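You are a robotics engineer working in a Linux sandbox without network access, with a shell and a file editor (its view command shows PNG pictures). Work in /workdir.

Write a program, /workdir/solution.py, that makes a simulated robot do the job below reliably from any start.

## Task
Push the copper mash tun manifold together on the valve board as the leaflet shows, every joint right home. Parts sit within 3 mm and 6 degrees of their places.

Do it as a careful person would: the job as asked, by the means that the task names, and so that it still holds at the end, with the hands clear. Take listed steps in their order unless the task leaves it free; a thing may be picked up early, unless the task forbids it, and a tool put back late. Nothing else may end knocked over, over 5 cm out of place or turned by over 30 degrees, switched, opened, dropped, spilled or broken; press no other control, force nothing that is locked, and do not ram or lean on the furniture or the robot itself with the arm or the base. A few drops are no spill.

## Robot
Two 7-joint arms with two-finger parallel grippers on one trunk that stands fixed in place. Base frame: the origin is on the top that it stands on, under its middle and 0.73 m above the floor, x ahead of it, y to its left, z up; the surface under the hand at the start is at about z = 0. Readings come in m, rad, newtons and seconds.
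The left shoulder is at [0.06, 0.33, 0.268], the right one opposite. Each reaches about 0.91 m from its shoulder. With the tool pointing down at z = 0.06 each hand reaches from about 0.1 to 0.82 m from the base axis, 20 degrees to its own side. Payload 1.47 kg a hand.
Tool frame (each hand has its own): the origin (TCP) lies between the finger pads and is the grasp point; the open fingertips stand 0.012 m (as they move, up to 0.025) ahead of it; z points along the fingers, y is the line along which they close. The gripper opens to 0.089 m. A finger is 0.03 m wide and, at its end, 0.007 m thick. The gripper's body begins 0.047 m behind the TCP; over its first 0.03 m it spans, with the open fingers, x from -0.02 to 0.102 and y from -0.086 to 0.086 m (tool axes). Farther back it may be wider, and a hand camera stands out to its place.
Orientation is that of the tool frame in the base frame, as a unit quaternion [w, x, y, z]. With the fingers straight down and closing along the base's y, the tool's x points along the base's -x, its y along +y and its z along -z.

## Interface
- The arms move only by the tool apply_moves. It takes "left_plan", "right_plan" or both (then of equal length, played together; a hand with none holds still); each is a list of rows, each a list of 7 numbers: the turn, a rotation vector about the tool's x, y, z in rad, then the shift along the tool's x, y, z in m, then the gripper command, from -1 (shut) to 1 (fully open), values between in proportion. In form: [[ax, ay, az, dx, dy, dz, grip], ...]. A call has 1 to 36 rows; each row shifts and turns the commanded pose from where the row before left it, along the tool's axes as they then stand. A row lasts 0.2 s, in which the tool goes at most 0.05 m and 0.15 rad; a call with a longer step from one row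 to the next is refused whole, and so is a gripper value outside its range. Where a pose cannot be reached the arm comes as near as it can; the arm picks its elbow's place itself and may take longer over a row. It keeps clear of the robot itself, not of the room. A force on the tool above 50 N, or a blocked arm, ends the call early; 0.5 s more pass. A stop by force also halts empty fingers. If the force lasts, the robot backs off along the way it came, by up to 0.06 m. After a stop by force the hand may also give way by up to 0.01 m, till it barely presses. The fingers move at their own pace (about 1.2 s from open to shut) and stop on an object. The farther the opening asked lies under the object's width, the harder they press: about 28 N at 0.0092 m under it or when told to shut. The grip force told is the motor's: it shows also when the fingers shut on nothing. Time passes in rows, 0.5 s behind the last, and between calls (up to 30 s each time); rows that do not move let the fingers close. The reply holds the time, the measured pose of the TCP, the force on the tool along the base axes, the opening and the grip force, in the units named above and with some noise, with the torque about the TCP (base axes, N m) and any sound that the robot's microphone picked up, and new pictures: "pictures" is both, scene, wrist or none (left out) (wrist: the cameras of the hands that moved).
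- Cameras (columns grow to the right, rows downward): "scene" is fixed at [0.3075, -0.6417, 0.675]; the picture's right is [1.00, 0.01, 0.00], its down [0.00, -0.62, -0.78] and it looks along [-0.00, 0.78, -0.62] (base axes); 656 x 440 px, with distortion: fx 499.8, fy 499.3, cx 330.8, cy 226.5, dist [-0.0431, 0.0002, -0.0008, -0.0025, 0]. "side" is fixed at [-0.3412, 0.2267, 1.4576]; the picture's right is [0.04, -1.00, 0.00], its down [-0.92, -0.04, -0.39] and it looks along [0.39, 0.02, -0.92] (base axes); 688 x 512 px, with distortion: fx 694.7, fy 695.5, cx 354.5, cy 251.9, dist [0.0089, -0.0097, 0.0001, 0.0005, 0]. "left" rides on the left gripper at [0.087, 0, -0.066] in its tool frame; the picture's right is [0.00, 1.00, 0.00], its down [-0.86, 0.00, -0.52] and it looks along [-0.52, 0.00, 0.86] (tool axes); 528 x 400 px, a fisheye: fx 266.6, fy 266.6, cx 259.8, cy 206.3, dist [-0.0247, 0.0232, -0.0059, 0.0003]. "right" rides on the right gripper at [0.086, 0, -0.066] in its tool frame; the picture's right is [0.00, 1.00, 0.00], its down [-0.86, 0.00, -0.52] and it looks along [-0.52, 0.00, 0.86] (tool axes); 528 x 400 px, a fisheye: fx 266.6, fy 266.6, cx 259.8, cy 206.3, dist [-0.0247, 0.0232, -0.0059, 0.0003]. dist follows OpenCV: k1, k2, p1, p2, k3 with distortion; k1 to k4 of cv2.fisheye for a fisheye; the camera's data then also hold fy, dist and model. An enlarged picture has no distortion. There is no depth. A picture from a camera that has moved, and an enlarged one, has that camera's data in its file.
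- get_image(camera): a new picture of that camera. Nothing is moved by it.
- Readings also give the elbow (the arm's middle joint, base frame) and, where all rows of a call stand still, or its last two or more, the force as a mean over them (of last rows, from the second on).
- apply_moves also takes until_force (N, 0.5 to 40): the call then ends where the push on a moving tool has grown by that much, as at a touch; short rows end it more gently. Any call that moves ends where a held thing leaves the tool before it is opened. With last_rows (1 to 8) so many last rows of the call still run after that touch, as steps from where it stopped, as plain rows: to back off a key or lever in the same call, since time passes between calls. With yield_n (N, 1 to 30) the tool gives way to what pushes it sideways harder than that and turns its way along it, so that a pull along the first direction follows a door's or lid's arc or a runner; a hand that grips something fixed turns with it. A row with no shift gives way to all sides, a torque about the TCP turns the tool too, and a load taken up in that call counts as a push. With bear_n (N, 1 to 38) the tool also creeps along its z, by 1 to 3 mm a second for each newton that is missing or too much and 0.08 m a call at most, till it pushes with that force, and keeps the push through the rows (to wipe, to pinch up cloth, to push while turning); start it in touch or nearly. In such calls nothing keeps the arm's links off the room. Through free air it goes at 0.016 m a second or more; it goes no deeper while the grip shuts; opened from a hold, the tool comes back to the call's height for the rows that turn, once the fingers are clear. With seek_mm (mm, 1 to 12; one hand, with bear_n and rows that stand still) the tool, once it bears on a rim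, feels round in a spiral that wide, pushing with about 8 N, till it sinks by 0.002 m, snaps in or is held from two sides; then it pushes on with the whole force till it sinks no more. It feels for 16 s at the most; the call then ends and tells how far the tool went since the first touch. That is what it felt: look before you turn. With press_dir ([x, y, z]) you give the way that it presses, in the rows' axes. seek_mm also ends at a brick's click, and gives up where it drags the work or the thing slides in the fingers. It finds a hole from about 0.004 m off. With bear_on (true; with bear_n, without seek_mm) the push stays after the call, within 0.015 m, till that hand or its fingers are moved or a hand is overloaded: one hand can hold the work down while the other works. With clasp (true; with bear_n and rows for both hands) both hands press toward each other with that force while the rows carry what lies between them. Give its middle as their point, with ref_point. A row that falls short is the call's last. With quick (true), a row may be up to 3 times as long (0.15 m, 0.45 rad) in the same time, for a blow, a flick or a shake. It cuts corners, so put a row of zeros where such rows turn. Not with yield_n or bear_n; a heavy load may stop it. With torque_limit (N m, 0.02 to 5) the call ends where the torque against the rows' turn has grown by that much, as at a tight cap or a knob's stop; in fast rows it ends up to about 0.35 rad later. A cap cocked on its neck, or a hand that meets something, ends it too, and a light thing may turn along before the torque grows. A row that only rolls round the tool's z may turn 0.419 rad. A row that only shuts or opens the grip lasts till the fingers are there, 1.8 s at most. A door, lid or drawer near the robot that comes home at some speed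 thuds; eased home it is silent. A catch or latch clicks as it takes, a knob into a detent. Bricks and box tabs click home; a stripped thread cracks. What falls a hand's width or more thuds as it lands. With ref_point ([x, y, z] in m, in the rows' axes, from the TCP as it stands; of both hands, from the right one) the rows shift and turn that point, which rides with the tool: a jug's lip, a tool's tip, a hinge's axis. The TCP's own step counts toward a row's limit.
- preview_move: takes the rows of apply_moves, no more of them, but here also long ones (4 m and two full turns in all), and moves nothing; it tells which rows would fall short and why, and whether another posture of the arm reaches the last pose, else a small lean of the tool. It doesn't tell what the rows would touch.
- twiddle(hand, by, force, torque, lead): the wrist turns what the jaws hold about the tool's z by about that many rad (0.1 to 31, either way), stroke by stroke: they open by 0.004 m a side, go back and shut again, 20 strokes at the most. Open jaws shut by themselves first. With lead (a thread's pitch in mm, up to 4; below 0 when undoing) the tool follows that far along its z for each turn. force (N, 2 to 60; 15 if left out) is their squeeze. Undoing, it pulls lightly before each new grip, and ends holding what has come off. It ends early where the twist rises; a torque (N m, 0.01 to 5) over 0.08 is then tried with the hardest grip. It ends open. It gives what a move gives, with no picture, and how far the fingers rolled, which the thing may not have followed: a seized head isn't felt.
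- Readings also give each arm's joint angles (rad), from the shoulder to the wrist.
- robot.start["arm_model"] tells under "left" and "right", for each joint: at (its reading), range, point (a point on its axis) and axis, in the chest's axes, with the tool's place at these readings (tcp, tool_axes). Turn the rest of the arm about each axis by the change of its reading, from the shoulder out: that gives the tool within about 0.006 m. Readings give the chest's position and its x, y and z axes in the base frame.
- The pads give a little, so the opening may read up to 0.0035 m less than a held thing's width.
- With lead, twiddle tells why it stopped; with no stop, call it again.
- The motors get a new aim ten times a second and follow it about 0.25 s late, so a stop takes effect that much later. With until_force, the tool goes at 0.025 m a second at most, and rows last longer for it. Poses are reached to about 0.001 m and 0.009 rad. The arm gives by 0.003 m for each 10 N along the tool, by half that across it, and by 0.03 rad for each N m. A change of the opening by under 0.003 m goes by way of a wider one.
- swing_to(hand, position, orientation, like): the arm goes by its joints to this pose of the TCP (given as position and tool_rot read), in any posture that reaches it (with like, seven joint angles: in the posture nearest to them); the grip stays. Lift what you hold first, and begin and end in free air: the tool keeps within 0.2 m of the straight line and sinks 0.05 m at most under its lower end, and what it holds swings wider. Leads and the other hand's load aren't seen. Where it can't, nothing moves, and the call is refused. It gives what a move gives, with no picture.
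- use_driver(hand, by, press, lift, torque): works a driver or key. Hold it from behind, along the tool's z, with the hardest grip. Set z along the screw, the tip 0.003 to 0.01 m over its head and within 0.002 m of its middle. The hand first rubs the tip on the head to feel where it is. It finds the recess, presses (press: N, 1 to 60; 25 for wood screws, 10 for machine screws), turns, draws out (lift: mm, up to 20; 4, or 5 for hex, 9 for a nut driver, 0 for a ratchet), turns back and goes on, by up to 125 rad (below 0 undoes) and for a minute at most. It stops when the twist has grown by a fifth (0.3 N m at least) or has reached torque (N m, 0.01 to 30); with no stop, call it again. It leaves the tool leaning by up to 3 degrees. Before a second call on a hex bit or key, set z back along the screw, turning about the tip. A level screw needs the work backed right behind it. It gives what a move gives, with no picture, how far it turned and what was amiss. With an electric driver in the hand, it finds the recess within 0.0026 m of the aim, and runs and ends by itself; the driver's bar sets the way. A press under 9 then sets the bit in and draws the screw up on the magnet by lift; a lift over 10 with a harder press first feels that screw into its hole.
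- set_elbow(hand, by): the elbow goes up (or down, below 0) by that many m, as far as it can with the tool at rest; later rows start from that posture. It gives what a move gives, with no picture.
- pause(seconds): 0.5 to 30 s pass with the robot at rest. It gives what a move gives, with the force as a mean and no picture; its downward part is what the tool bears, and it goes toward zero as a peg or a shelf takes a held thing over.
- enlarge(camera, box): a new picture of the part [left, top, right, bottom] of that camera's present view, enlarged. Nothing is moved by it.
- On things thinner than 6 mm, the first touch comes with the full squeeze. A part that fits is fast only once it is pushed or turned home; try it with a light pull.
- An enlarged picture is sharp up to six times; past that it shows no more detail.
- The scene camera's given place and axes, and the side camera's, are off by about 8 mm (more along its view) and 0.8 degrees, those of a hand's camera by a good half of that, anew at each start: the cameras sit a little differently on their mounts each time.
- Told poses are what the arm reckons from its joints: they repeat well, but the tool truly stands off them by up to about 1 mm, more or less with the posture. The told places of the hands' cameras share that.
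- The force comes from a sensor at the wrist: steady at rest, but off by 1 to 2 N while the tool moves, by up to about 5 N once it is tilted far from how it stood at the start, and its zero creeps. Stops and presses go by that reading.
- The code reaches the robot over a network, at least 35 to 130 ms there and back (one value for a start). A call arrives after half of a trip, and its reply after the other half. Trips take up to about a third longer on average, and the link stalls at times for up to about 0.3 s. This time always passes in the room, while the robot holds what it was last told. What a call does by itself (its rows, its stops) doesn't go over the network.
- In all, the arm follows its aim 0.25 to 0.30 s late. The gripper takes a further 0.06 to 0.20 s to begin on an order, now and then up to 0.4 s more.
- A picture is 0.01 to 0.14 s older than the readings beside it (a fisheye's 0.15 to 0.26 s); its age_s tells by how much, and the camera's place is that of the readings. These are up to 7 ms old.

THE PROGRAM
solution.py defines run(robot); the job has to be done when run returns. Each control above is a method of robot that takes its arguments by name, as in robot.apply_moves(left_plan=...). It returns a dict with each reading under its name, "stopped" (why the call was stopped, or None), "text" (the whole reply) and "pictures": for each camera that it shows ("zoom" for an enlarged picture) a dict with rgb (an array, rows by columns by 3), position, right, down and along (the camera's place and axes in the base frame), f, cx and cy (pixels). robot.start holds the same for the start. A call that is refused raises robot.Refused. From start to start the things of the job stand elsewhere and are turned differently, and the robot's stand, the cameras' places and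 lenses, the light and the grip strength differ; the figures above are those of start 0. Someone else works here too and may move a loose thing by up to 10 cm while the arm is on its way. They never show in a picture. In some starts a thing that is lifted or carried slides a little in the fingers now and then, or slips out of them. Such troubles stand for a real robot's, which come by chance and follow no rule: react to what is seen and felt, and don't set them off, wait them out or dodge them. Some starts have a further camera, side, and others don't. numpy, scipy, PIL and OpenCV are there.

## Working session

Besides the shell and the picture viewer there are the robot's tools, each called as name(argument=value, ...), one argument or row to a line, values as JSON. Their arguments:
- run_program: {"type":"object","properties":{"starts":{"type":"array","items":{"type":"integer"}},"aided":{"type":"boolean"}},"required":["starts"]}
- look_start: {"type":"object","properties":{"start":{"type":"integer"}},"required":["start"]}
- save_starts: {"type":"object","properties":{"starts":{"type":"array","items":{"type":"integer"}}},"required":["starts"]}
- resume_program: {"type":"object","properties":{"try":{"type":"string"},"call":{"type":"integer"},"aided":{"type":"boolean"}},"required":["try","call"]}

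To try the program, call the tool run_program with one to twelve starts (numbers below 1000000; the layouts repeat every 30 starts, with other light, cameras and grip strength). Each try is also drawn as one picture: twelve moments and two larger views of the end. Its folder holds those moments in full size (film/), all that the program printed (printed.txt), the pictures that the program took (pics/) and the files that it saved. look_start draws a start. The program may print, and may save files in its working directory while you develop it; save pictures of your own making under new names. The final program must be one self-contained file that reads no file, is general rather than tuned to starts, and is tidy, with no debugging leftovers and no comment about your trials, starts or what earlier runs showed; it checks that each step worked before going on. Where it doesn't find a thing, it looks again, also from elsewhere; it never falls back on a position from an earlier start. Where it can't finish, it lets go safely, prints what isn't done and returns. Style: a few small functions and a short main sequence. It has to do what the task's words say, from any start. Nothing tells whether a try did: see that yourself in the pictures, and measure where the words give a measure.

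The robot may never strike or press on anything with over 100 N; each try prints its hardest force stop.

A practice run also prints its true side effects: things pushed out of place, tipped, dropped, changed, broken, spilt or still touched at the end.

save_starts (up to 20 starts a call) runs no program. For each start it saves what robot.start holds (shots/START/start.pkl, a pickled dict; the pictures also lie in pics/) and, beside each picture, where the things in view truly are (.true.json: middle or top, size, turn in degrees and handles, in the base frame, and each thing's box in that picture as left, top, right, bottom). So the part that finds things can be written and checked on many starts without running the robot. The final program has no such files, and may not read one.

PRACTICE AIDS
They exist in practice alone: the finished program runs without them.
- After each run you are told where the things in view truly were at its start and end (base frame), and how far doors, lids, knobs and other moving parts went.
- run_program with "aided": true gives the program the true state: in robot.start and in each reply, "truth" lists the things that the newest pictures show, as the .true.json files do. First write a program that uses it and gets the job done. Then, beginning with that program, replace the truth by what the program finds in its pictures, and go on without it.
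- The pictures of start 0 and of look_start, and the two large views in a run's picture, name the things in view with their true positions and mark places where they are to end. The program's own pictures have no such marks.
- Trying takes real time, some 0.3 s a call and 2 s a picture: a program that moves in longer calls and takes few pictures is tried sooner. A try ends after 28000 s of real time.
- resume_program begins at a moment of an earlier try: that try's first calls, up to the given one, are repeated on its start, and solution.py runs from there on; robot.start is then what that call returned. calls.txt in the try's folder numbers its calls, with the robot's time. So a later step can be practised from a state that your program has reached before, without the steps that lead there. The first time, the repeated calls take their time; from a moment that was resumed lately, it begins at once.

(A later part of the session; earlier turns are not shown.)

```bash
cd /workdir && cat src/3*.py
```

```text
# ---------------------------------------------------------------- fitting shapes to pictures

# How freely a fit may shift and turn a thing, along and about the base's axes.
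SLIDING = (1e-2, 1e-2, 1e-6, 1e-6, 1e-6, 1e-6)
PLANAR = (1e-2, 1e-2, 1e-6, 1e-6, 1e-6, 1e-1)
SPATIAL = (1e-2, 1e-2, 3e-3, 3e-2, 3e-2, 1e-1)
BAND = 0.11         # half the width of the strip of table that is searched from one place


def nudged(T, change):
    return pose(T[:3, 3] + change[:3], turn(change[3:6]) @ T[:3, :3])


def refine(thing, views, freedom, others=(), reaches=(4, 3, 2, 1.2, 0.8), mount=None):
    """Slide a thing onto the edges in the views, and the camera's mount too where one is given.

    Tells for each view how many metres of the outline lie on an edge, and how many are in sight.
    """
    board = thing.kind == 'board'
    spacing = 0.005 if board else 0.0012
    others = solids_of(other for other in others if apart(other.T, thing.T) < SPAN[other.kind] + SPAN[thing.kind] + 0.02)
    slack = np.r_[freedom, () if mount is None else (1e-2,) * 3 + (2e-2,) * 3]
    for reach in np.array(reaches) / 1000:
        slopes, misses, heights, grains, owner = [np.zeros((0, len(slack)))], [()], [()], [()], [()]
        for number, view in enumerate(views):
            points, normals = view.outline(thing.solids(), others, spacing)
            if board:
                facing = np.sum((view.pixels(points - (0, 0, 0.005)) - view.pixels(points)) * normals, 1) < 0
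                clear = facing & (unit(view.eye - points)[:, 2] > 0.45)
                points, normals = points[clear], normals[clear]
            if len(points) < 5:
                continue
            found, height = view.edges(points, normals, reach, copper=not board)
            metric = normals * norm(points - view.eye, axis=1, keepdims=True) / view.focal
            motions = [np.broadcast_to(axis, points.shape) for axis in np.eye(3)]
            motions += [np.cross(axis, points - thing.T[:3, 3]) for axis in np.eye(3)]
            motions += [-axis for axis in view.axes.T] + [np.cross(points - view.eye, axis) for axis in view.axes.T]
            here = view.pixels(points)
            slopes.append(np.column_stack([np.sum((view.pixels(points + 1e-5 * motion) - here) * metric, 1) / 1e-5
                                           for motion in motions[:len(slack)]]))
            misses.append(np.sum((found - here) * metric, 1))
            heights.append(height)
            grains.append(norm(metric, axis=1))
            owner.append([number] * len(points))
        J, miss, height, grain, owner = (np.concatenate(each) for each in (slopes, misses, heights, grains, owner))
        change = np.zeros(len(slack))
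        for width in (1, 0.5, 0.25):
            weight = height / (1 + ((miss - J @ change) / (width * reach)) ** 2) ** 2 / 1e-6
            change = np.linalg.solve(J.T * weight @ J + np.diag(slack ** -2), J.T * weight @ miss)
        thing.T = nudged(thing.T, change)
        if mount is not None:
            mount += change[6:]
            for view in views:
                view.correct(mount)
    good = height * np.exp(-((miss - J @ change) / np.maximum(0.0007, 2.4 * grain)) ** 2)
    return spacing * np.array([[good[owner == i].sum(), np.sum(owner == i)] for i in range(len(views))])


def confirmed(thing, view, others, freedom=PLANAR, astray=0.0):
    """Move a thing, which may be so far astray, onto its outline in a view; unless the view does not bear it out."""
    others, offsets = [other for other in others if other is not thing], np.arange(-astray, astray + 0.001, 0.006)
    best, share = None, 0.55
    for x, y in grid(offsets, offsets):
        trial = Thing(thing.kind, thing.T @ flat(x, y))
        good, seen = refine(trial, [view], freedom, others, (4, 4, 3, 2, 1.2, 0.8))[0]
        if good > max(share * seen, 0.025):
            best, share = trial, good / seen
    if best:
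        thing.T = best.T
    return best is not None


def plane(middle, half_x, half_y, cell):
    """A level sheet of points round a middle; rows run along x."""
    xs, ys = (np.arange(-round(half / cell), round(half / cell) + 1) * cell for half in (half_x, half_y))
    return (grid(xs, ys, [0]) + middle).reshape(len(xs), len(ys), 3)


def disc(width):
    return cv2.getStructuringElement(cv2.MORPH_ELLIPSE, (int(width) // 2 * 2 + 1,) * 2)


def colours(view, sheet):
    """Redness and yellowness on a sheet of points, both counted from the table's grey, and where they are known."""
    logs, known = view.sample(view.logs, sheet), view.sample(view.blind, sheet, 1) == 0
    red, yellow = logs[..., 0] - logs[..., 1], logs[..., 1] - logs[..., 2]
    grey = known & (yellow <= np.percentile(yellow[known], 35)) if known.any() else ~known
    return red - np.median(red[grey]), yellow - np.median(yellow[grey]), known


def copper(view, sheet, others):
    """From 1 where a small red thing stands out from its ground to -1 where none does; 0 where hidden."""
    cell = sheet[1, 0, 0] - sheet[0, 0, 0]
    red, known = view.sample(view.redness, sheet), view.sample(view.blind, sheet, 1) == 0
    taken = cv2.dilate(view.sample(view.cover(solids_of(others)), sheet), disc(0.006 / cell)) > 0
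    red = cv2.morphologyEx(np.where(known & ~taken, red, -1).astype(np.float32), cv2.MORPH_CLOSE, disc(0.008 / cell))
    ground = cv2.morphologyEx(np.where(known & ~taken, red, 2).astype(np.float32), cv2.MORPH_ERODE, disc(0.05 / cell))
    ground = cv2.dilate(np.where(ground < 2, ground, -1), disc(0.05 / cell))
    return np.clip((red - ground - 0.16) / 0.05, -1, 1) * (known & ~taken)


def search(kind, rotations, views, maps, sheet, allowed=True):
    """For each rotation the shape at its best place on the maps and the share of it that matches; best first."""
    middle, cell = sheet.mean((0, 1)), sheet[1, 0, 0] - sheet[0, 0, 0]
    half, results = int(1.2 * SPAN[kind] / cell) + 3, []
    for R in rotations:
        solids, match, area = [solid @ R.T for solid in SHAPES[kind]], 0, 0
        for view, evidence in zip(views, maps):
            ray, stencil = middle - view.eye, np.zeros((2 * half + 1,) * 2, np.float32)
            for solid in solids:
                corners = (solid[:, :2] - np.outer(solid[:, 2], ray[:2] / ray[2])) / cell + half
                cv2.fillConvexPoly(stencil, cv2.convexHull((16 * corners[:, ::-1]).astype(np.int32)), 1, shift=4)
            match += cv2.filter2D(evidence, -1, 2 * stencil - cv2.dilate(stencil, disc(5)), borderType=cv2.BORDER_CONSTANT)
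            area += stencil.sum()
        best = np.unravel_index((match * allowed).argmax(), match.shape)
        results.append((match[best], match[best] / area, Thing(kind, pose(sheet[best], R))))
    return [result[1:] for result in sorted(results, key=lambda result: -result[0])]


def rests(kind, odd):
    """Rotations in which a part may be met: lying flat or, if odd, leaning and standing."""
    if kind == 'drilled pipe':
        return [] if odd else [turn(yaw * UP) for yaw in circle(90)[:45]]
    hinges = [turn(a * UP) @ X for a in circle(8)] if kind in FITTINGS else [Y, -Y]
    tips = [turn(angle * hinge) for hinge in hinges for angle in circle(12)[1:4]] if odd else [np.eye(3)]
    return [turn(yaw * UP) @ tip for tip in tips for yaw in circle(18 if odd else 24)]


def recognise(views, point, reach, others):
    """The part near a point whose outline the pictures bear out best, or None."""
    sheet = plane(point, reach + 0.09, reach + 0.09, 0.002)
    maps, allowed = [copper(view, sheet, others) for view in views], norm(sheet - point, axis=2) < reach
    if np.sum(allowed & (sum(maps) > 0)) < 10:
        return None
    best, merit, share = None, 0.01, 0
    for odd, kind in product((False, True), PARTS):
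        if odd and share > 0.8:
            break
        for match, part in search(kind, rests(kind, odd), views, maps, sheet, allowed)[:6]:
            good, seen = refine(part, views, SPATIAL, others).sum(0) if match > 0.45 else (0, 0)
            balls = part_balls(kind, part.T)
            if 2.3 * good - 1.3 * seen > merit and -0.012 < balls[:, 2].min() < 0.04 and room(balls, others) > -0.006:
                best, merit, share = part, 2.3 * good - 1.3 * seen, good / seen
    if best:
        best.right_side_up()
        best.quality = share
    return best


def copper_spots(view, others):
    """Middles and lengths of the copper-coloured patches in the band under the camera that nothing known explains."""
    sheet = plane((0.33, view.eye[1], 0.017), 0.39, 0.33, 0.002)
    red = colours(view, sheet)[0]
    mask = cv2.morphologyEx((copper(view, sheet, others) > 0).astype(np.uint8), cv2.MORPH_OPEN, disc(5))
    count, labels = cv2.connectedComponents(mask)
    spots = []
    for patch in (labels == i for i in range(1, count)):
        low, high = sheet[patch].min(0), sheet[patch].max(0)
        if patch.sum() > 60 and np.percentile(red[patch], 80) > 0.45 and low[1] - BAND < view.eye[1] < high[1] + BAND:
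            spots.append(((low + high) / 2, norm(high - low)))
    return sorted(spots, key=lambda spot: -spot[1])


def find_mill(view):
    """The malt mill's wooden base with its window and its upright studs, or None if it is not under the camera."""
    sheet = plane((0.33, view.eye[1], 0.045), 0.25, 0.25, 0.003)
    red, _, known = colours(view, sheet)
    wood = (np.where(red > 0.2, 1, -1) * known).astype(np.float32)
    match, mill = search('mill', [turn(yaw * UP) for yaw in circle(60)[:30]], [view], [wood], sheet)[0]
    return mill if match > 1.05 else None


def find_board(views):
    """The pale yellow board; its red valve handle tells which way round it lies."""
    sheet = plane((0.33, 0, BOARD_TOP), 0.33, 0.75, 0.005)
    seen = [colours(view, sheet) for view in views]
    wood = sum(np.where((yellow > 0.15) & (red < 0.24), 1, -1) * known for red, yellow, known in seen)
    spins = [turn(yaw * UP) for yaw in circle(120)[:60]]
    match, board = search('board', spins, views[:1], [np.clip(wood, -1, 1).astype(np.float32)], sheet)[0]
    if match < 0.45:
        return None
    handle = plane((0.084, 0.03, 0.04), 0.02, 0.03, 0.004)
    ways = [board.T, board.T @ flat(*2 * CORNERS['board'].mean(0)[:2], 0, np.pi)]
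    board.T = max(ways, key=lambda T: max(np.percentile(view.sample(view.redness, placed(T, handle)), 90) for view in views))
    return board


def find_leaflet(views, near):
    """The white sheet that leans on its stand behind a point, by the fall of light across its border."""
    def border(margin):
        foot = grid((-margin / 0.3,), np.linspace(-0.2, 0.2, 12))
        sides = grid(np.linspace(0.05, 0.9, 10), (-0.211 - margin, 0.211 + margin))
        return np.vstack([foot, sides]) @ [SHEET_TOP, Y]

    best = np.array([near[0] + 0.2, near[1], 0])
    for step, count in ((0.016, 8), (0.005, 3)):
        steps = np.arange(-count, count + 1) * step
        trials = [flat(x, y, 0, yaw) for x, y, yaw in best + grid(steps, steps, 4 * steps[abs(steps) < 0.06])]
        inner, outer = (np.array([placed(T, border(margin)) for T in trials]) for margin in (-0.7 * step, 0.7 * step))
        score = 0
        for view in views:
            known = (view.sample(view.blind, inner, 1) | view.sample(view.blind, outer, 1)) == 0
            score += np.sum(known * np.clip((view.sample(view.logs, inner) - view.sample(view.logs, outer))[..., 2], -0.2, 0.4), 1)
        T = trials[np.argmax(score)]
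        best = np.array([*T[:2, 3], heading_of(T)])
    return Thing('leaflet', T)
```

```bash
cd /workdir && cat src/4*.py src/5*.py
```

```text
# ---------------------------------------------------------------- arms

class Trouble(Exception):
    """A step did not work; the caller looks again and tries another way."""


class Arm:
    """One arm: its kinematics, its last readings, its motions and its hand camera."""

    def __init__(self, robot, name):
        model, chest = robot.start['arm_model'][name], np.array(robot.start['chest position'])
        self.robot, self.name, self.mount, self.grip = robot, name, np.zeros(6), 1.0
        self.rest, self.limits = np.array(model['at']), np.array(model['range'])
        self.pivots, self.spindles = np.array(model['point']) + chest, np.array(model['axis'])
        self.tool = pose(np.array(model['tcp']) + chest, np.array(model['tool_axes']).T)
        self.base, self.side = self.pivots[0] * (1, 1, 0), np.sign(self.pivots[0, 1])
        self.still, self.wall, self.cargo, self.width, self.origin = True, 0.0, None, 0.0, None
        self.read(robot.start)
        self.aim = self.now
        self.fisheye = View(robot.start['pictures'][name], self.mount)
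        self.lens = inv(self.now) @ self.fisheye.told

    def read(self, reply):
        w, x, y, z = reply[self.name + '_tool_rot']
        self.now = pose(reply[self.name + '_position'], Rotation.from_quat([x, y, z, w]).as_matrix())
        self.joints = np.array(reply[self.name + '_joint angles'])
        self.force, self.gap = np.array(reply[self.name + '_ft_force']), reply[self.name + '_finger_gap']
        stopped = reply.get('stopped') or ''
        if stopped:
            self.aim = self.now
        if self.cargo and 'left the tool' in stopped:
            raise Trouble(f'the {self.cargo.kind} has slipped')
        return bool(stopped)

    def distance(self, point):
        return norm((point - self.base)[:2])

    def forward(self, joints):
        R, t = np.eye(3), np.zeros(3)
        pivots, spindles = np.empty((7, 3)), np.empty((7, 3))
        for i in range(7):
            pivots[i], spindles[i] = R @ self.pivots[i] + t, R @ self.spindles[i]
            R = R @ turn(self.spindles[i] * (joints[i] - self.rest[i]))
            t = pivots[i] - R @ self.pivots[i]
        return pose(t, R) @ self.tool, pivots, spindles

    def solve(self, T, joints):
        """Joint angles for a pose, near the given ones and with the same swivel; None if out of reach."""
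        joints = np.array(joints, float)
        for _ in range(20):
            now, pivots, spindles = self.forward(joints)
            miss = np.r_[T[:3, 3] - now[:3, 3], 0.3 * cv2.Rodrigues(T[:3, :3] @ now[:3, :3].T)[0].ravel()]
            if np.abs(miss).max() < 5e-4:
                joints[6] = (joints[6] + np.pi) % (2 * np.pi) - np.pi
                spare = np.minimum(joints - self.limits[:, 0], self.limits[:, 1] - joints)
                tucked = pivots[3, 1] < max(self.wall - 0.15, self.base[1] + 0.01)
                return joints if spare.min() > 0.09 and spare[6] > 0.2 and joints[3] > 0.75 and tucked else None
            J = np.vstack([np.cross(spindles, now[:3, 3] - pivots).T, 0.3 * spindles.T])
            J[:, 2] = 0
            step = J.T @ np.linalg.solve(J @ J.T + 1e-4 * np.eye(6), miss)
            joints += step / max(1, np.abs(step).max() / 0.5)
        return None

    def posture(self, *poses):
        """An elbow-up posture for the first pose from which the others are reached too, or None."""
        wrist = placed(poses[0], -0.25 * UP) - self.pivots[0]
        crowding = any(self.distance(T[:3, 3] * (1, -1, 1)) < 0.11 for T in poses)      # the other arm's base
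        if crowding or not 0.1 < norm(wrist) < 0.8:
            return None
        azimuth, sense = np.arctan2(wrist[1], wrist[0]), np.sign(self.spindles[0, 2])
        roll = (sense * (azimuth - heading_of(poses[0])) + np.pi) % (2 * np.pi) - np.pi
        path = [np.array([sense * azimuth, 0.3, 0, 2.1, 0, 0.7, roll])]
        for T in poses:
            path.append(self.solve(T, path[-1]))
            if path[-1] is None or (len(path) > 2 and np.abs(path[-1] - path[-2]).max() > 1.2):
                return None
        return path[1]

    def route(self, *poses, joints=None):
        """Closely spaced poses that swings through the given ones pass, or None."""
        path, joints = [], self.joints if joints is None else joints
        for T in poses:
            goal = self.posture(T)
            if goal is None:
                return None
            count = int(np.abs(goal - joints).max() / 0.13) + 1
            path += [self.forward(joints + (goal - joints) * (i + 1) / count)[0] for i in range(count)]
            joints = goal
        return path

    def rows(self, poses, step):
        rows, last = [], self.aim
        for T in poses:
            twist, shift = angles(last[:3, :3].T @ T[:3, :3]), last[:3, :3].T @ (T[:3, 3] - last[:3, 3])
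            count = int(max(1, np.ceil(norm(shift) / step), np.ceil(norm(twist) / min(0.148, 40 * step))))
            rows += [[*(twist / count), *(turn(twist * i / count).T @ shift / count), self.grip] for i in range(count)]
            last = T
        return np.array(rows).tolist()

    def move(self, *poses, step=0.048, **options):
        """Straight moves through the poses. Tells whether they were ended early."""
        rows, self.still = self.rows(poses, step), False
        for i in range(0, len(rows), 36):
            if self.read(self.robot.apply_moves(**{self.name + '_plan': rows[i:i + 36]}, **options)):
                return True
        self.aim = between(poses[-1], self.now, 0.3)
        return False

    def creep(self, *poses, step=0.002, **options):
        """A slow move, reckoned from the measured pose so that what the arm lags is made good."""
        self.aim = self.now
        return self.move(*poses, step=step, **options)

    def ease_to(self, T, **options):
        """Creep to a pose, and again while the joints' stiffness leaves the hand short of it."""
        for _ in range(3):
            if self.creep(T, step=0.001, **options) or apart(self.now, T) < 0.0004:
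                return

    def swing(self, T):
        """Go by the joints; this also clears whatever the commanded pose has run ahead."""
        x, y, z, w = Rotation.from_matrix(T[:3, :3]).as_quat()
        joints, self.still = self.posture(T), False
        try:
            self.read(self.robot.swing_to(hand=self.name, position=T[:3, 3].tolist(), orientation=[w, x, y, z],
                                          like=(self.joints if joints is None else joints).tolist()))
        except self.robot.Refused:
            return False
        self.aim = self.now
        return self.is_at(T)

    def is_at(self, T):
        return apart(self.now, T) < 0.005 and angle_between(self.now, T) < 0.04

    def jaws(self, width):
        self.grip = float(np.clip(2 * width / FULL_OPENING - 1, -1, 1))
        self.read(self.robot.apply_moves(**{self.name + '_plan': [[0.0] * 6 + [self.grip]]}))

    def holds(self):
        return -0.0045 < self.gap - self.width < 0.003

    def carried(self):
        return [Thing(self.cargo.kind, self.now @ self.cargo.T)] if self.cargo else []

    def balls(self, T):
        """The room that the hand and its cargo take up at a pose."""
        return np.vstack([hand_balls(T, self.gap)] + ([part_balls(self.cargo.kind, T @ self.cargo.T)] if self.cargo else []))

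    def let_go(self):
        self.cargo, self.aim = None, self.now
        self.jaws(max(self.gap, self.width) + 0.008)
        self.move(over(self.aim))

    def settle(self):
        """Pictures are older than the readings, so the arm has to have stood still for a moment."""
        if not self.still:
            self.read(self.robot.pause(seconds=0.5))
        self.still = True

    def view(self, picture):
        return View(picture, self.mount, [placed(self.now, solid) for solid in hand_solids(self.gap)])

    def look(self):
        self.settle()
        return self.view(self.robot.get_image(camera=self.name)['pictures'][self.name])

    def zoom(self, point, size):
        """An enlargement of the hand camera's view, about so many metres wide around a point."""
        self.settle()
        whole = self.fisheye
        whole.told = self.now @ self.lens
        whole.correct(self.mount)
        half = np.clip(0.5 * size * whole.focal / norm(point - whole.eye), 44, 190)
        middle = np.clip(whole.pixels(point), half, np.array(whole.rgb.shape[1::-1]) - half)
        box = np.r_[middle - half, middle + half].astype(int).tolist()
        return self.view(self.robot.enlarge(camera=self.name, box=box)['pictures']['zoom'])


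# ---------------------------------------------------------------- the bench

# A step's part goes onto its host; its anchor is the last fitting before it, and -1 stands for the valve.
Step = namedtuple('Step', 'kind seat host anchor')
STEPS = [Step(kind, flat(-PITCH * i / 2, 0, AXIS - 0.0004), i - 1, max(i - 2 + i % 2, -1))
         for i, kind in enumerate(['tee', 'short pipe'] * 3 + ['elbow'])]
STEPS += [Step('drilled pipe', flat(-PITCH * i, 0.0895, AXIS, -np.pi / 2), 2 * i, 2 * i) for i in range(4)]
STEPS += [Step('stop end', flat(-PITCH * i, 0.159, AXIS, -np.pi / 2), 7 + i, 2 * i) for i in range(4)]


class Bench:
    """What is known of the room, and the moves through free air that keep clear of it."""

    def __init__(self, robot):
        self.both = self.arms = [Arm(robot, 'left'), Arm(robot, 'right')]
        self.board = self.leaflet = self.mill = None
        self.loose, self.fitted, self.misses, self.busy = [], {}, [], self.both[0]

    def on_board(self, kind, z=0.0):
        return Thing(kind, self.board.T @ flat(z=z))

    def centre(self):
        return placed(self.board.T, CORNERS['board'].mean(0))

    def above_board(self, point, margin=0.0):
        return room(np.array([[*point[:2], 0, margin]]), [self.on_board('slab')]) < 0

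    def seat(self, number):
        return self.board.T @ STEPS[number].seat

    def drift(self, number):
        """How far the part of a step lies from its seat."""
        return self.fitted[number].place - self.seat(number)[:3, 3] if number >= 0 else np.zeros(3)

    def slack(self, number, T):
        """How far a part at this pose stands out of the joints up to its anchor, how far aside and how far below."""
        seat = self.seat(number)
        return (seat[:3, 3] + self.drift(STEPS[number].anchor) - T[:3, 3]) @ seat[:3, :3]

    def in_joint(self, number, T):
        out, aside, below = self.slack(number, T)
        return -0.008 < out < DEPTH - 0.0026 and abs(aside) < 0.015 and abs(below) < 0.005 and T[:3, 0] @ self.seat(number)[:3, 0] > 0.95

    def fault(self, number):
        """How far a fitted part is from its place or from being home, whichever is worse."""
        off = self.drift(number) - OVERTRAVEL * self.seat(number)[:3, 0]
        return max(norm(off[:2]), self.slack(number, self.fitted[number].T)[0] + OVERTRAVEL / 2)

    def is_last(self, number):
        return all(STEPS[other].host != number for other in self.fitted)

    def telling(self):
        """The steps whose parts can be measured: all but the pipes that are covered at both ends."""
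        return [number for number in sorted(self.fitted) if self.is_last(number) or not STEPS[number].kind.endswith('pipe')]

    def in_sight(self, *without):
        """The known things that can hide a part or pass for one."""
        things = [self.leaflet, self.mill, self.on_board('valve'), self.on_board('stub', AXIS), *self.loose, *self.fitted.values()]
        return [thing for thing in things if thing and thing not in without]

    def furniture(self):
        """The tall things. Nothing is known of the room behind the farthest thing that was seen."""
        things = [Thing('trunk', pose()), *(Thing('arm base', pose(arm.base)) for arm in self.both)]
        if self.board:
            back = max([self.leaflet.place[0] + 0.2] + [part.place[0] + 0.09 for part in self.loose])
            things += [Thing('wall', flat(back)), Thing('wall', flat(0, self.both[0].wall, 0, np.pi / 2))]
        return things + [thing for thing in (self.leaflet, self.mill) if thing]

    def obstacles(self, *without):
        return self.furniture() + self.in_sight(self.leaflet, self.mill, *without) + [self.on_board('slab'), self.on_board('strip')]

    def travel(self, arm, goal):
        """Bring a hand to a pose in free air, after the other one has made room."""
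        self.park(self.both[arm is self.both[0]])
        self.busy = arm
        self.fly(arm, goal)

    def park(self, arm):
        berth = hand_pose((0.42, arm.base[1], 0.74), 0, 1.3)
        if apart(arm.now, berth) > 0.02:
            self.fly(arm, berth)

    def fly(self, arm, goal):
        if arm.now[2, 3] < min(HOVER, goal[2, 3]) - 0.01:
            arm.move(backed(arm.aim, min(HOVER, goal[2, 3]) - arm.aim[2, 3]))
        if arm.is_at(goal):
            return
        things, ends = self.furniture() + [Thing('table', flat(z=0.1))], [arm.now, goal]
        margin = min(0.02, *(room(arm.balls(T), things) - 0.004 for T in ends))
        middle = at_height(between(*ends, 0.5), max(arm.now[2, 3], goal[2, 3]) + 0.03)
        gates = [hand_pose((0.33, T[1, 3], z), heading_of(S)) for z, T, S in product((0.2, 0.36), ends, ends)]
        detours = [[], [middle]] + [[gate] for gate in gates] + [[at_height(T, 0.36) for T in ends]]
        clear = (detour for detour in detours
                 if (path := arm.route(*detour, goal)) and all(room(arm.balls(T), things) > margin for T in path))
        if not any(all(arm.swing(T) for T in detour + [goal]) for detour in islice(clear, 2)):
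            self.misses.append((arm, goal))
            raise Trouble(f'the {arm.name} hand cannot get there')

    def strain(self, arm, T):
        """What it costs to work with this arm there rather than with the nearer one at an easy distance."""
        wrist = arm.distance(placed(T, -0.2 * UP))
        return 0.4 * (arm is not self.arms[0]) + 6 * max(0.25 - wrist, wrist - 0.56, 0)

    def setbacks(self, arm, T):
        """A cost for going again to a hovering pose that has not led anywhere in this step."""
        return sum(0.6 + 0.6 * (arm is other) for other, S in self.misses if apart(T, S) < 0.025 and angle_between(T, S) < 0.4)

    def station(self, eye, heading, arms):
        """Put a hand's camera at a place, looking down. Gives the arm, or None if it cannot be done."""
        for arm, swerve, lean in product(arms, (0, 0.5, -0.5), (0.27, 0.55, 0)):
            T = hand_pose((0, 0, 0), heading(arm) + swerve, lean)
            T = shifted(T, eye - (T @ arm.lens)[:3, 3])
            if arm.posture(T) is not None and room(arm.balls(T), self.furniture()) > 0.025:
                with suppress(Trouble):
                    self.travel(arm, T)
                    return arm
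        return None

    def find_board(self):
        """Find the board and the leaflet from high up."""
        for x, y in ((0.36, 0.2), (0.3, 0.3), (0.38, 0.1)):
            views = [arm.look() for arm in self.both
                     if self.station((x, arm.side * y, 0.45), lambda arm: -arm.side * np.pi / 2, [arm])]
            board = find_board(views) if views else None
            if board:
                refine(board, views, PLANAR, reaches=(12, 10, 8))
                self.move_board(board)
                self.leaflet = find_leaflet(views, self.centre())
                for arm in self.both:
                    arm.wall = self.centre()[1] + ELBOW_ROOM
                self.arms = sorted(self.arms, key=lambda arm: arm.distance(self.centre()))
                return
        raise Trouble('the valve board is not in sight')

    def move_board(self, board):
        for part in self.fitted.values():
            part.T = board.T @ inv(self.board.T) @ part.T
        self.board = board

    def track_board(self, arm):
        """The board lies loose, so its place is checked before each use."""
        board = Thing('board', self.board.T)
        good, seen = refine(board, [arm.look()], PLANAR, self.in_sight(), (8, 6, 4, 3, 2, 1.5, 1.2))[0]
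        if good < 0.6 * seen:
            raise Trouble('the board is no longer where it was')
        self.move_board(board)

    def calibrate(self, arm):
        """Learn how a hand's camera sits on its mount, from the board's edges as the hand turns over two places."""
        views, centre, near = [], self.centre(), arm is self.arms[0]
        toward = np.copysign(1, arm.base[1] - centre[1])
        for along, z in ((0.12, 0.14), (-0.1, 0.25)) if near else ((0.19, 0.14), (0.1, 0.25)):
            place = np.array([centre[0] - 0.01, centre[1] + toward * along, z])
            azimuth = np.arctan2(*(place - arm.base)[1::-1])
            for swerve in np.array([-2.35, -0.8, 0.8, 2.35]) * (-1 if views else 1):
                with suppress(Trouble):
                    self.travel(arm, hand_pose(place, azimuth + swerve))
                    views.append(arm.look())
        if len(views) < 4:
            raise Trouble(f'the {arm.name} camera cannot be checked against the board')
        board, freedom = (self.board, PLANAR) if near else (Thing('board', self.board.T), SLIDING)
        refine(board, views, freedom, self.in_sight(), (12, 10, 8, 6, 4, 3, 2, 2, 1.5, 1.5), arm.mount)

    def scan(self, x, y):
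        """Bring the list of loose parts up to date for a band across the table."""
        arms = self.arms if abs(y - self.arms[0].base[1]) < 0.5 else self.arms[::-1]
        arm = self.station(np.array([x, y, 0.4]), lambda arm: np.copysign(np.pi / 2, y - arm.base[1]), arms)
        if not arm:
            return
        view = arm.look()
        self.mill = self.mill or find_mill(view)
        elsewhere = [part for part in self.loose if abs(part.place[1] - y) > BAND]
        self.loose = elsewhere[:]
        for middle, length in copper_spots(view, self.in_sight()):
            close = arm.zoom(middle, length + 0.07)
            while len(self.loose) < 25 and (part := recognise([close], middle, 0.01 + length / 2, self.in_sight())):
                self.loose.append(part)
        self.loose = [part for part in self.loose if part in elsewhere or abs(part.place[1] - y) < BAND + 0.02]

    def survey(self, x=0.33, shift=0.0):
        for offset in (0.5, 0.3, 0.1, -0.1, -0.3, -0.5):
            self.scan(x, self.centre()[1] + self.arms[0].side * offset + shift)

    def hover_over(self, point):
        """Bring a hand to where its camera has a close look at a point; gives the arm and a second such pose."""
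        options = []
        for arm, heading, lean in product(self.arms, circle(12), (0, 0.3, 0.6, 0.9, -0.3, -0.55)):
            T = hand_pose(point, heading, lean)
            T = T @ flat(z=(HOVER - point[2]) / T[2, 2])
            options.append((max(lean, -2 * lean) + 0.05 * angle_between(arm.now, T) + self.strain(arm, T), arm, T))
        for _, arm, T in sorted(options, key=lambda option: option[0]):
            for second in (T @ flat(y=0.06), T @ flat(y=-0.06)):
                free = min(room(arm.balls(S), self.furniture()) for S in (T, second))
                if free > 0.015 and arm.posture(T, second) is not None and not self.setbacks(arm, T):
                    with suppress(Trouble):
                        self.travel(arm, T)
                        return arm, second
        raise Trouble('no camera gets near enough')

    def measure(self, number):
        """Find a fitted part's exact place from close above it. One that has left its joint counts as loose again."""
        part = self.fitted[number]
        for _ in range(3):
            arm = self.hover_over(placed(part.T, -0.4 * nose(part.kind) * X))[0]
            self.track_board(arm)
            if seen := confirmed(part, arm.zoom(part.place, 2 * SPAN[part.kind] + 0.06), self.in_sight(), astray=0.012):
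                break
            self.misses.append((arm, arm.now))
        if self.is_last(number) and not (seen and self.in_joint(number, part.T)):
            self.loose.append(self.fitted.pop(number))
            raise Trouble(f'the {part.kind} is not in its joint')
        if not seen:
            raise Trouble(f'a fitted {part.kind} is not where it should be')

    def examine(self, part):
        """Recognise a loose part afresh from two close views."""
        arm, second = self.hover_over(part.place)
        size = 2 * SPAN[part.kind] + 0.05
        views = [arm.zoom(part.place, size)]
        arm.move(second)
        views.append(arm.zoom(part.place, size))
        self.loose.remove(part)
        found = recognise(views, at_height(part.T, np.clip(part.place[2], 0.014, 0.04))[:3, 3], 0.035, self.in_sight())
        if found:
            self.loose.append(found)
        if not found or found.kind != part.kind:
            raise Trouble(f'the {part.kind} is no longer where it was')
        if self.lies_ready(found):
            found.T = flat(*found.place[:2], BOARD_TOP + RADIUS[found.kind], heading_of(found.T))
            refine(found, views, PLANAR, self.in_sight(found), (1.5, 1, 0.8))
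        return found

    def lies_ready(self, part):
        """Whether a part lies flat on the board, off the strip."""
        flat_out = flat(*part.place[:2], BOARD_TOP + RADIUS[part.kind], heading_of(part.T))
        level = part.tilt < 0.0025 / SPAN[part.kind] + 0.01 and apart(part.T, flat_out) < 0.003
        return level and self.above_board(part.place) and room(part_balls(part.kind, flat_out), [self.on_board('strip')]) > 0
```

```bash
cd /workdir && cat src/6*.py src/7*.py src/9*.py
```

```text
# ---------------------------------------------------------------- gripping and moving parts
# A grip closes at a point of the part, either square to a round leg or along a fixed axis.
# Each part's first grip is the one that leaves its joint free.

Grip = namedtuple('Grip', 'cost point axis round width')
ACROSS, OFFSET = LEG + SOCKET, (LEG - SOCKET) / 2
GRIPS = {
    'tee': [Grip(0, OFFSET * Y, Y, False, ACROSS), Grip(0.3, 0 * X, X, False, 2 * LEG), Grip(0.3, 0.005 * Y, UP, False, 2 * SOCKET)]
    + [Grip(0.6, 0.031 * leg, leg, True, 2 * SOCKET) for leg in (X, -X, Y)],
    'elbow': [Grip(0, 0.01 * leg + OFFSET * other, other, False, ACROSS) for leg, other in ((X, Y), (Y, X))]
    + [Grip(0.3, 0.007 * (X + Y), UP, False, 2 * SOCKET), Grip(0.3, OFFSET * (X + Y), unit(X - Y), False, 2 ** 0.5 * ACROSS)]
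    + [Grip(0.6, 0.031 * leg, leg, True, 2 * SOCKET) for leg in (X, Y)],
    'short pipe': [Grip(20 * abs(at), at * X, X, True, 2 * PIPE) for at in (-0.012, 0, 0.012, -0.024, 0.024)]
    + [Grip(0.4 + 30 * abs(at), at * Y, X, False, 0.0456) for at in (0, 0.008, -0.008)],
    'drilled pipe': [Grip(10 * abs(at), at * X, X, True, 2 * PIPE) for at in (0.03, 0, -0.03, 0.05, -0.05, 0.07, -0.07)],
    'stop end': [Grip(40 * abs(at), at * X, X, True, 2 * SOCKET) for at in (0, 0.008, -0.008)]
    + [Grip(0.4 + 30 * abs(at), at * Y, X, False, 0.0216) for at in (0, 0.008, -0.008)],
}
LEANS = (0, 0.3, -0.3, 0.55, -0.55, -0.7, 0.8, 1.05)
Hold = namedtuple('Hold', 'cost arm T width opening')


def gripping_pose(part, grip, sense, lean):
    """The hand's pose for a grip, with the pads' lower corner a little below the point gripped."""
    axis = part.T[:3, :3] @ grip.axis
    y = sense * (unit(np.cross(UP + 1e-6 * Y, axis)) if grip.round else axis)
    z = unit(y * y[2] - UP)
    R = np.column_stack([np.cross(y, z), y, z]) @ turn(lean * Y)
    depth = 0.0085 if part.kind in FITTINGS or lean else 0.0075
    inward = min(0.015, 0.5 * depth / max(abs(np.sin(lean)), 1e-6))
    on_pad = (np.sign(lean) * (inward - 0.015), 0, fingertip(grip.width) - (depth - inward * abs(np.sin(lean))) / np.cos(lean))
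    return pose(placed(part.T, grip.point) - R @ on_pad, R)


def way_down(T):
    return [backed(T, rise) for rise in (0, 0.015, 0.03, 0.06, 0.09, 0.12)]


def reaches(arm, *poses):
    return arm.posture(over(poses[0]), *poses) is not None


def holds(bench, part, grips, leans, *without):
    """The ways in which a hand can come down on a part and grip it, the best first."""
    things, options = bench.obstacles(part, *without), []
    floor = Thing('table', flat(z=max(0, placed(part.T, CORNERS[part.kind])[:, 2].min() - 0.001)))
    for grip, sense, lean in product(grips, (1, -1), leans):
        if not grip.round and abs(part.T[2, :3] @ grip.axis) > 0.6:
            continue
        T = gripping_pose(part, grip, sense, lean)
        for spare in (0.012, 0.006):
            free = min(room(hand_balls(S, grip.width + spare), things) for S in way_down(T))
            if free > 0.001 and room(hand_balls(T, grip.width + spare), [floor, part]) > 0.001:
                cost = grip.cost + 0.8 * abs(lean) + 2 * abs(T[2, 1]) + 0.002 / spare + 0.002 / free
                options += [Hold(cost + bench.strain(arm, T) + bench.setbacks(arm, over(T)), arm, T, grip.width, grip.width + spare)
                            for arm in bench.arms]
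                break
    return (hold for hold in sorted(options, key=lambda hold: hold.cost) if reaches(hold.arm, hold.T))


def descend(arm, T, feeling=True):
    if arm.move(T, **({'until_force': 6} if feeling else {})) or not arm.is_at(T):
        raise Trouble('the hand met something on its way down')


def grasp(bench, part, hold):
    """Grip a part after a last look at it, and note how it sits in the hand."""
    arm, relative, on_board = hold.arm, inv(part.T) @ hold.T, bench.above_board(part.place)
    bench.travel(arm, over(hold.T))
    bench.misses.append((arm, over(hold.T)))
    if on_board:
        bench.track_board(arm)
    arm.grip = 2 * max(hold.opening, 0.05) / FULL_OPENING - 1
    descend(arm, backed(hold.T, 0.05), feeling=not on_board)
    if not confirmed(part, arm.zoom(part.place, 2 * SPAN[part.kind] + 0.03), bench.in_sight()):
        raise Trouble(f'the {part.kind} has moved')
    arm.jaws(hold.opening)
    T = part.T @ relative
    arm.creep(backed(T, 0.024), step=0.01)
    arm.creep(T, step=0.004, until_force=5)
    if apart(arm.now, T) > (0.003 if on_board else 0.006):       # a tray's edge leaves room for a shallow grip
        raise Trouble('a finger landed on something')
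    arm.jaws(hold.width - 0.012)
    off = inv(T) @ arm.now       # the jaws centre the part between them; the rest of the arm's error stays
    off = pose(off[:3, 3] * (1, 0, 1), turn(angles(off[:3, :3]) * Y))
    arm.width, arm.origin = hold.width, arm.now
    if not arm.holds():
        arm.let_go()
        raise Trouble(f'the fingers missed the {part.kind}')
    arm.cargo = Thing(part.kind, inv(relative @ off))


def release(bench, arm):
    """Let go of the cargo where it is and draw back."""
    bench.loose += arm.carried()
    arm.let_go()


def pick_up(bench, part, hold):
    """Grip a loose part and raise it a little, unless something holds it down."""
    arm = hold.arm
    grasp(bench, part, hold)
    bench.loose.remove(part)
    arm.creep(backed(arm.origin, 0.004))
    if arm.move(backed(arm.origin, 0.02), step=0.005, until_force=5):
        arm.move(arm.origin, step=0.004)
        release(bench, arm)
        raise Trouble('the part does not come up with the hand')


def carry(bench, arm, goal):
    """Take the cargo to a pose, low and at an easy pace where the way allows, so that a fall would do no harm."""
    things, ends = bench.obstacles(), [arm.now, goal]
    hang = max(T[2, 3] - arm.balls(T)[:, 2:].dot((1, -1)).min() for T in ends)
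    for height in hang + np.array([0.062, 0.09, 0.13]):
        start, end = (backed(T, max(height - T[2, 3], 0)) for T in ends)
        path = [at_height(T, height) for T in arm.route(end, joints=arm.solve(start, arm.joints)) or ()]
        sweep = (between(*pair, share) for pair in pairwise([start] + path) for share in (0.25, 0.5, 0.75, 1))
        if path and all(room(arm.balls(T), things) > 0.004 for T in sweep) and arm.posture(*path) is not None:
            if arm.move(start) or arm.move(*path, step=0.035) or not arm.is_at(path[-1]):
                raise Trouble(f'the {arm.name} hand was held up on its way')
            break
    else:
        bench.travel(arm, over(goal))
    descend(arm, goal)


def resting_places(bench, part, seat):
    """Free places on the board where a part can lie flat, the nearest to its seat first."""
    things, places = [thing for thing in bench.obstacles(part) if thing.kind not in ('slab', 'strip')], []
    for x, y, yaw in grid([*np.arange(-6, 1) * PITCH / 2, 0.047, 0.08, 0.115], (0.062, 0.115, 0.155), circle(4)):
        T = bench.board.T @ flat(x, y, RADIUS[part.kind], yaw)
        balls = part_balls(part.kind, T)
        if room(balls, things) > 0.01 and room(balls * (1, 1, 0, 0), [bench.on_board('strip', -BOARD_TOP)]) > 0.004:
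            places.append((3 * apart(T, seat) + 0.4 * angle_between(T, seat), Thing(part.kind, T)))
    return [place for _, place in sorted(places, key=lambda place: place[0])]


def laying_pose(bench, part, hold, rest):
    """The hand's pose that lays a held part at a pose of rest, and how far the part then drops; or None."""
    relative = inv(part.T) @ hold.T
    bottom = part_balls(part.kind, rest)[:, 2].min()
    lowest = min(bottom, hand_balls(rest @ relative, hold.opening)[:, 2:].dot((1, -1)).min())
    T = shifted(rest @ relative, (BOARD_TOP - lowest) * UP)
    if T[2, 2] > -0.42 or not reaches(hold.arm, T):
        return None
    things = [thing for thing in bench.obstacles(part) if thing.kind != 'slab']
    balls = [np.vstack([hand_balls(S, hold.opening), part_balls(part.kind, S @ inv(relative))]) for S in way_down(T)]
    return (T, bottom - lowest) if min(room(each, things) for each in balls) > 0.003 else None


def plan_fetch(bench, part, number):
    """The best grip on a part and the hand's pose that lays it flat where it can be taken to its seat; or None.

    A part that stands or leans may be let go with a share of its tilt left, so that it topples flat.
    """
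    places, options = resting_places(bench, part, bench.seat(number)), []
    onward = cache(lambda place: getattr(plan_join(bench, place, number, part), 'cost', 5))
    hinge = part.tilt * unit(np.cross(UP, part.T[:3, 2])) @ part.T[:3, :3]
    for hold in islice(holds(bench, part, GRIPS[part.kind], LEANS), 24):
        for share, place in product((0, 0.3, 0.6) if part.tilt > 0.3 else (0,), places):
            cost = hold.cost + 3 * share * part.tilt
            if any(option[0] < cost + 1.4 for option in options):
                break
            if laying := laying_pose(bench, part, hold, place.T @ pose(rotation=turn(share * hinge))):
                T, drop = laying
                options.append((cost + 300 * drop + bench.setbacks(hold.arm, over(T)) + onward(place), hold, T))
    return min(options, key=lambda option: option[0])[1:] if options else None


def fetch(bench, part, hold, T):
    """Carry a part to the board and lay it down there."""
    arm = hold.arm
    pick_up(bench, part, hold)
    carry(bench, arm, backed(T, 0.015))
    arm.move(shifted(T, -0.008 * UP), step=0.002, until_force=3)
    release(bench, arm)


def put_back(bench, arm):
    """Set the cargo down where it came from, or else right below the hand; feel the way in either case."""
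    with suppress(Trouble):
        carry(bench, arm, backed(arm.origin, 0.015))
    with suppress(Trouble):
        home = arm.is_at(backed(arm.origin, 0.015))
        arm.move(shifted(arm.origin, -0.003 * UP) if home else at_height(arm.now, 0.02), step=0.003, until_force=4)
    release(bench, arm)


def pushing_pose(part, way, heading, lean):
    """Shut fingers just behind a part, with their tips at the height of its middle."""
    T = hand_pose((0, 0, 0), heading, lean)
    balls = hand_balls(T, 0)[:, :3]
    tips = balls[balls[:, 2] < balls[:, 2].min() + 0.012]
    T = shifted(T, part.place - (*tips.mean(0)[:2], tips[:, 2].min() + 0.001))
    behind = (placed(part.T, CORNERS[part.kind]) @ way).min() - ((tips + T[:3, 3]) @ way).max()
    return shifted(T, (behind - 0.006) * way)


def plan_shove(bench, part):
    """An arm and its path that push a part out to where it can be gripped, by the shortest free way; or None."""
    things, shares = bench.obstacles(part), np.linspace(0, 1, 7)
    snug = min(room(part_balls(part.kind, part.T), things), 0) - 0.001
    for length, bearing in product((0.025, 0.05, 0.09, 0.13), heading_of(part.T) + circle(8)):
        way = turn(bearing * UP) @ X
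        end = Thing(part.kind, shifted(part.T, length * way))
        if (not 0.08 < end.place[0] < 0.55
                or any(room(part_balls(part.kind, between(part.T, end.T, share)), things) < snug for share in shares)
                or all(hold.cost > 1.6 for hold in holds(bench, end, GRIPS[part.kind], LEANS, part))):
            continue
        for aside, lean, skew, side in product((0, 0.007, -0.007), LEANS[:-1], (0, 0.25, -0.25, 0.5, -0.5), circle(4)):
            start = shifted(pushing_pose(part, way, bearing + side + skew, lean), aside * np.cross(UP, way))
            goal = shifted(start, (length + 0.006) * way)
            path = way_down(start) + [between(start, goal, share) for share in shares] + way_down(goal)
            for arm in bench.arms if all(room(hand_balls(T, 0), things) > 0.002 for T in path) else ():
                if not bench.setbacks(arm, over(start)) and reaches(arm, start, goal):
                    return arm, start, goal
    return None


def shove(bench, part, arm, start, goal):
    """Push a part along the table with shut fingers."""
    way = unit((goal - start)[:3, 3])
    bench.travel(arm, over(start))
    bench.misses.append((arm, over(start)))
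    arm.jaws(0)
    descend(arm, start)
    arm.move(goal, step=0.004, until_force=8)
    part.T = shifted(part.T, max((arm.now - start)[:3, 3] @ way - 0.006, 0) * way)
    clear = shifted(arm.aim, -0.004 * way)
    arm.move(clear, over(clear))
    arm.jaws(0.05)


# ---------------------------------------------------------------- joining

# A joint has little play, so the part comes at it askew, hooks its leading edge and then straightens.
# Rows: how far its nose is past the mouth (mm), how far aside (mm), how far turned (degrees).
HOOK = np.array([(-8, 3, 20), (-3.6, 3, 20), (-1.6, 2.5, 20), (-1.6, -1.4, 20), (1.6, -1.4, 12), (4.6, -0.7, 0), (8, 0, 0)])
Joining = namedtuple('Joining', 'cost lie hold side')
SAG = pose((0, 0, -0.0004), turn(-0.047 * Y))       # of a short pipe that is held at one end only


def mouth_of(bench, number):
    """Where the joint for a step begins, as its host truly lies; its axes are those of the step's seat."""
    step = STEPS[number]
    mouth = step.seat @ flat(nose(step.kind) - DEPTH)
    host = bench.fitted[step.host].T @ inv(STEPS[step.host].seat) if step.host >= 0 else bench.board.T
    return flat(*(host @ mouth)[:2, 3], BOARD_TOP + mouth[2, 3], heading_of(bench.seat(number)))


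def standoff(bench, number):
    """Where a part is held while it is measured against its joint."""
    return mouth_of(bench, number) @ flat(-0.016 - nose(STEPS[number].kind), 0, 0.012)


def entry(bench, number, side):
    """The poses that take a part into its joint's mouth."""
    kind, mouth = STEPS[number].kind, mouth_of(bench, number)
    aside = side if kind.endswith('pipe') else -side
    return [mouth @ flat(past, aside * off, 0, side * yaw) @ flat(-nose(kind)) for past, off, yaw in HOOK * (1e-3, 1e-3, np.pi / 180)]


def plan_join(bench, part, number, *without):
    """For a part that lies on the board: which way round it goes in, the grip, and the side to come from; or None."""
    seat, things, options = bench.seat(number), bench.obstacles(part, *without), []
    others = [thing for thing in bench.in_sight(part, bench.fitted.get(STEPS[number].host), *without) if thing.kind != 'stub']
    leeway = {side: min(room(part_balls(part.kind, T), others) for T in entry(bench, number, side)) for side in (1, -1)}
    sides = [side for side in sorted(leeway, key=lambda side: -min(leeway[side], 0.01)) if leeway[side] > 0.002]
    for lie in part.lies():
        for hold in holds(bench, Thing(part.kind, lie), GRIPS[part.kind][:1], (0, 0.25, 0.5, -0.25), part, *without):
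            relative = inv(lie) @ hold.T
            blind = 0.8 * (relative[0, 0] < 0) - 2 * min(hold.T[2, 0], 0)      # the camera had better see the joint
            cost = hold.cost + bench.strain(hold.arm, seat @ relative) + blind + 0.1 * angle_between(lie, seat)
            for side in sides if all(cost < option.cost for option in options) else ():
                poses = [T @ relative for T in [standoff(bench, number), *entry(bench, number, side), seat]]
                if min(room(hand_balls(T, hold.opening), things) for T in poses) > 0.0015 and reaches(hold.arm, *poses):
                    options.append(Joining(cost, lie, hold, side))
                    break
    return options[-1] if options else None


def line_up(bench, arm, number):
    """Hold the cargo before its joint and measure both in one picture, unless the cargo hides the joint."""
    carry(bench, arm, backed(standoff(bench, number) @ inv(arm.cargo.T), 0.008))
    arm.creep(standoff(bench, number) @ inv(arm.cargo.T), step=0.01)
    view, part = arm.zoom(mouth_of(bench, number)[:3, 3], 0.13), arm.carried()[0]
    if not confirmed(part, view, bench.in_sight(), SLIDING) or apart(part.T, arm.carried()[0].T) > 0.0025:
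        raise Trouble(f'the {part.kind} has slid in the fingers')
    host = bench.fitted.get(STEPS[number].host) or bench.on_board('stub', AXIS)
    if arm.cargo.T[0, 0] > 0 and not confirmed(host, view, bench.in_sight() + [part], astray=0.006):
        raise Trouble('the joint is not where it should be')


def hook_in(bench, arm, number, side):
    """Feel the cargo into its joint. Where it catches, back out the same way."""
    path = [T @ inv(arm.cargo.T) for T in entry(bench, number, side)]
    arm.creep(shifted(path[0], 0.004 * UP), step=0.004)
    arm.creep(path[0])
    if arm.creep(*path[1:], step=0.0012, until_force=6):
        reached = min(range(len(path)), key=lambda i: apart(path[i], arm.now))
        arm.move(*path[max(reached - 1, 0)::-1], step=0.002)
        raise Trouble(f'the {arm.cargo.kind} catches on the rim')


def push_home(bench, arm, number):
    """Push the cargo along its seat's line to the end of its joint, let go, and measure how it lies."""
    seat, anchor = bench.seat(number), STEPS[number].anchor
    try:
        arm.ease_to(seat @ flat(max(OVERTRAVEL, bench.drift(anchor) @ seat[:3, 0])) @ inv(arm.cargo.T), until_force=6)
    finally:
        part = arm.carried()[0]
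        bench.fitted[number] = Thing(part.kind, flat(*part.place[:2], seat[2, 3], heading_of(part.T)))
        arm.let_go()
    if part.kind == 'short pipe':
        bench.fitted[number].T = bench.fitted[number].T @ SAG
    if anchor >= 0:
        bench.measure(anchor)
    bench.measure(number)


def join(bench, part, number, joining):
    """Take a part from the board and push it onto its joint."""
    arm, part.T = joining.hold.arm, joining.lie
    if number > 0 and part.T[:3, 0] @ joining.hold.T[:3, 0] < 0:
        bench.measure(STEPS[number].host)
    pick_up(bench, part, joining.hold)
    line_up(bench, arm, number)
    hook_in(bench, arm, number, joining.side)
    push_home(bench, arm, number)


def put_right(bench, number, tolerance):
    """Measure a fitted part; if it is off, take hold of it where it lies and push it home. Tells whether it was off."""
    bench.measure(number)
    if bench.fault(number) < tolerance:
        return False
    part = bench.fitted[number]
    grips = GRIPS[part.kind][-1:] if part.kind in FITTINGS else GRIPS[part.kind][:1]
    pipes = [other for other in bench.fitted.values() if other.kind.endswith('pipe')]
    hold = next(holds(bench, part, grips, (0, 0.25, -0.25, 0.5), *pipes), None)
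    if not hold:
        raise Trouble(f'no grip on a fitted {part.kind} is free')
    grasp(bench, part, hold)
    push_home(bench, hold.arm, number)
    return True


# ---------------------------------------------------------------- the job

ATTEMPTS = 20                       # without a further part being fitted
ROUGH, FINE = 0.0035, 0.0014        # the faults that are put up with on the way and at the end


def next_part(bench, number):
    """The loose part for a step that is nearest to hand; the table is searched anew if none is known."""
    kind, seat = STEPS[number].kind, bench.seat(number)
    for x, shift in ((0.33, 0), (0.25, 0.1), (0.42, -0.1), (None, None)):
        parts = [part for part in bench.loose if part.kind == kind]
        if parts:
            return min(parts, key=lambda part: apart(part.T, seat) - bench.above_board(part.place))
        if x:
            bench.survey(x, shift)
    raise Trouble(f'no loose {kind} is in sight')


def bring_on(bench, number):
    """Bring the part for a step one stage on: out into the open, onto the board, or into its joint."""
    part = bench.examine(next_part(bench, number))
    if joined := [T for T in part.lies() if bench.in_joint(number, T)]:
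        bench.loose.remove(part)
        bench.fitted[number] = Thing(part.kind, flat(*part.place[:2], bench.seat(number)[2, 3], heading_of(joined[0])))
    elif way := bench.lies_ready(part) and plan_join(bench, part, number):
        join(bench, part, number, way)
    elif way := plan_fetch(bench, part, number):
        fetch(bench, part, *way)
    elif way := plan_shove(bench, part):
        shove(bench, part, *way)
    else:
        raise Trouble(f'no grip on the {part.kind} is free')


def advance(bench):
    """Do the next thing that the manifold needs. Tells whether it is whole and was found true all over."""
    missing = [number for number in range(len(STEPS)) if number not in bench.fitted]
    crooked = [number for number in bench.telling() if bench.fault(number) > ROUGH]
    if not missing:
        return not any([put_right(bench, number, FINE) for number in bench.telling()])
    if crooked:
        put_right(bench, crooked[0], ROUGH)
    else:
        bring_on(bench, missing[0])
    return False


def empty_hand(bench, arm):
    """Set down what a hand still holds after a setback."""
    cargo, arm.cargo = arm.cargo, None
    if cargo:
        arm.move(arm.aim, arm.aim, arm.aim)
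        if arm.holds():
            arm.cargo = cargo
            put_back(bench, arm)
        else:
            arm.let_go()


def recover(bench):
    """After a setback, look afresh at everything near the place where it happened."""
    place = bench.busy.now[:3, 3]
    at_board = bench.above_board(place, 0.025)
    empty_hand(bench, bench.busy)
    if at_board:
        bench.find_board()
    bench.scan(0.33, place[1])
    for number in bench.telling() if at_board else ():
        bench.measure(number)


def prepare(bench):
    bench.find_board()
    bench.calibrate(bench.arms[0])
    try:
        bench.calibrate(bench.arms[1])
    except Trouble:
        bench.arms = bench.arms[:1]
    bench.survey()


def assemble(bench):
    most, attempts = 0, 0
    while attempts < ATTEMPTS:
        try:
            if advance(bench):
                return
        except Trouble as trouble:
            print(f'With {len(bench.fitted)} parts fitted: {trouble}.')
            with suppress(Trouble):
                recover(bench)
        attempts += 1
        if len(bench.fitted) > most:
            most, attempts, bench.misses = len(bench.fitted), 0, []
    raise Trouble('the next part could not be fitted' if most < len(STEPS) else 'the manifold could not be set true')


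def run(robot):
    bench = Bench(robot)
    try:
        prepare(bench)
        assemble(bench)
        print('The manifold is together, with every part measured at its place.')
    except (Trouble, robot.Refused) as trouble:
        print(f'Not done: {trouble}. {len(bench.fitted)} of {len(STEPS)} parts are fitted.')
    for arm in bench.both:
        with suppress(Trouble, robot.Refused):
            empty_hand(bench, arm)
            bench.park(arm)
```

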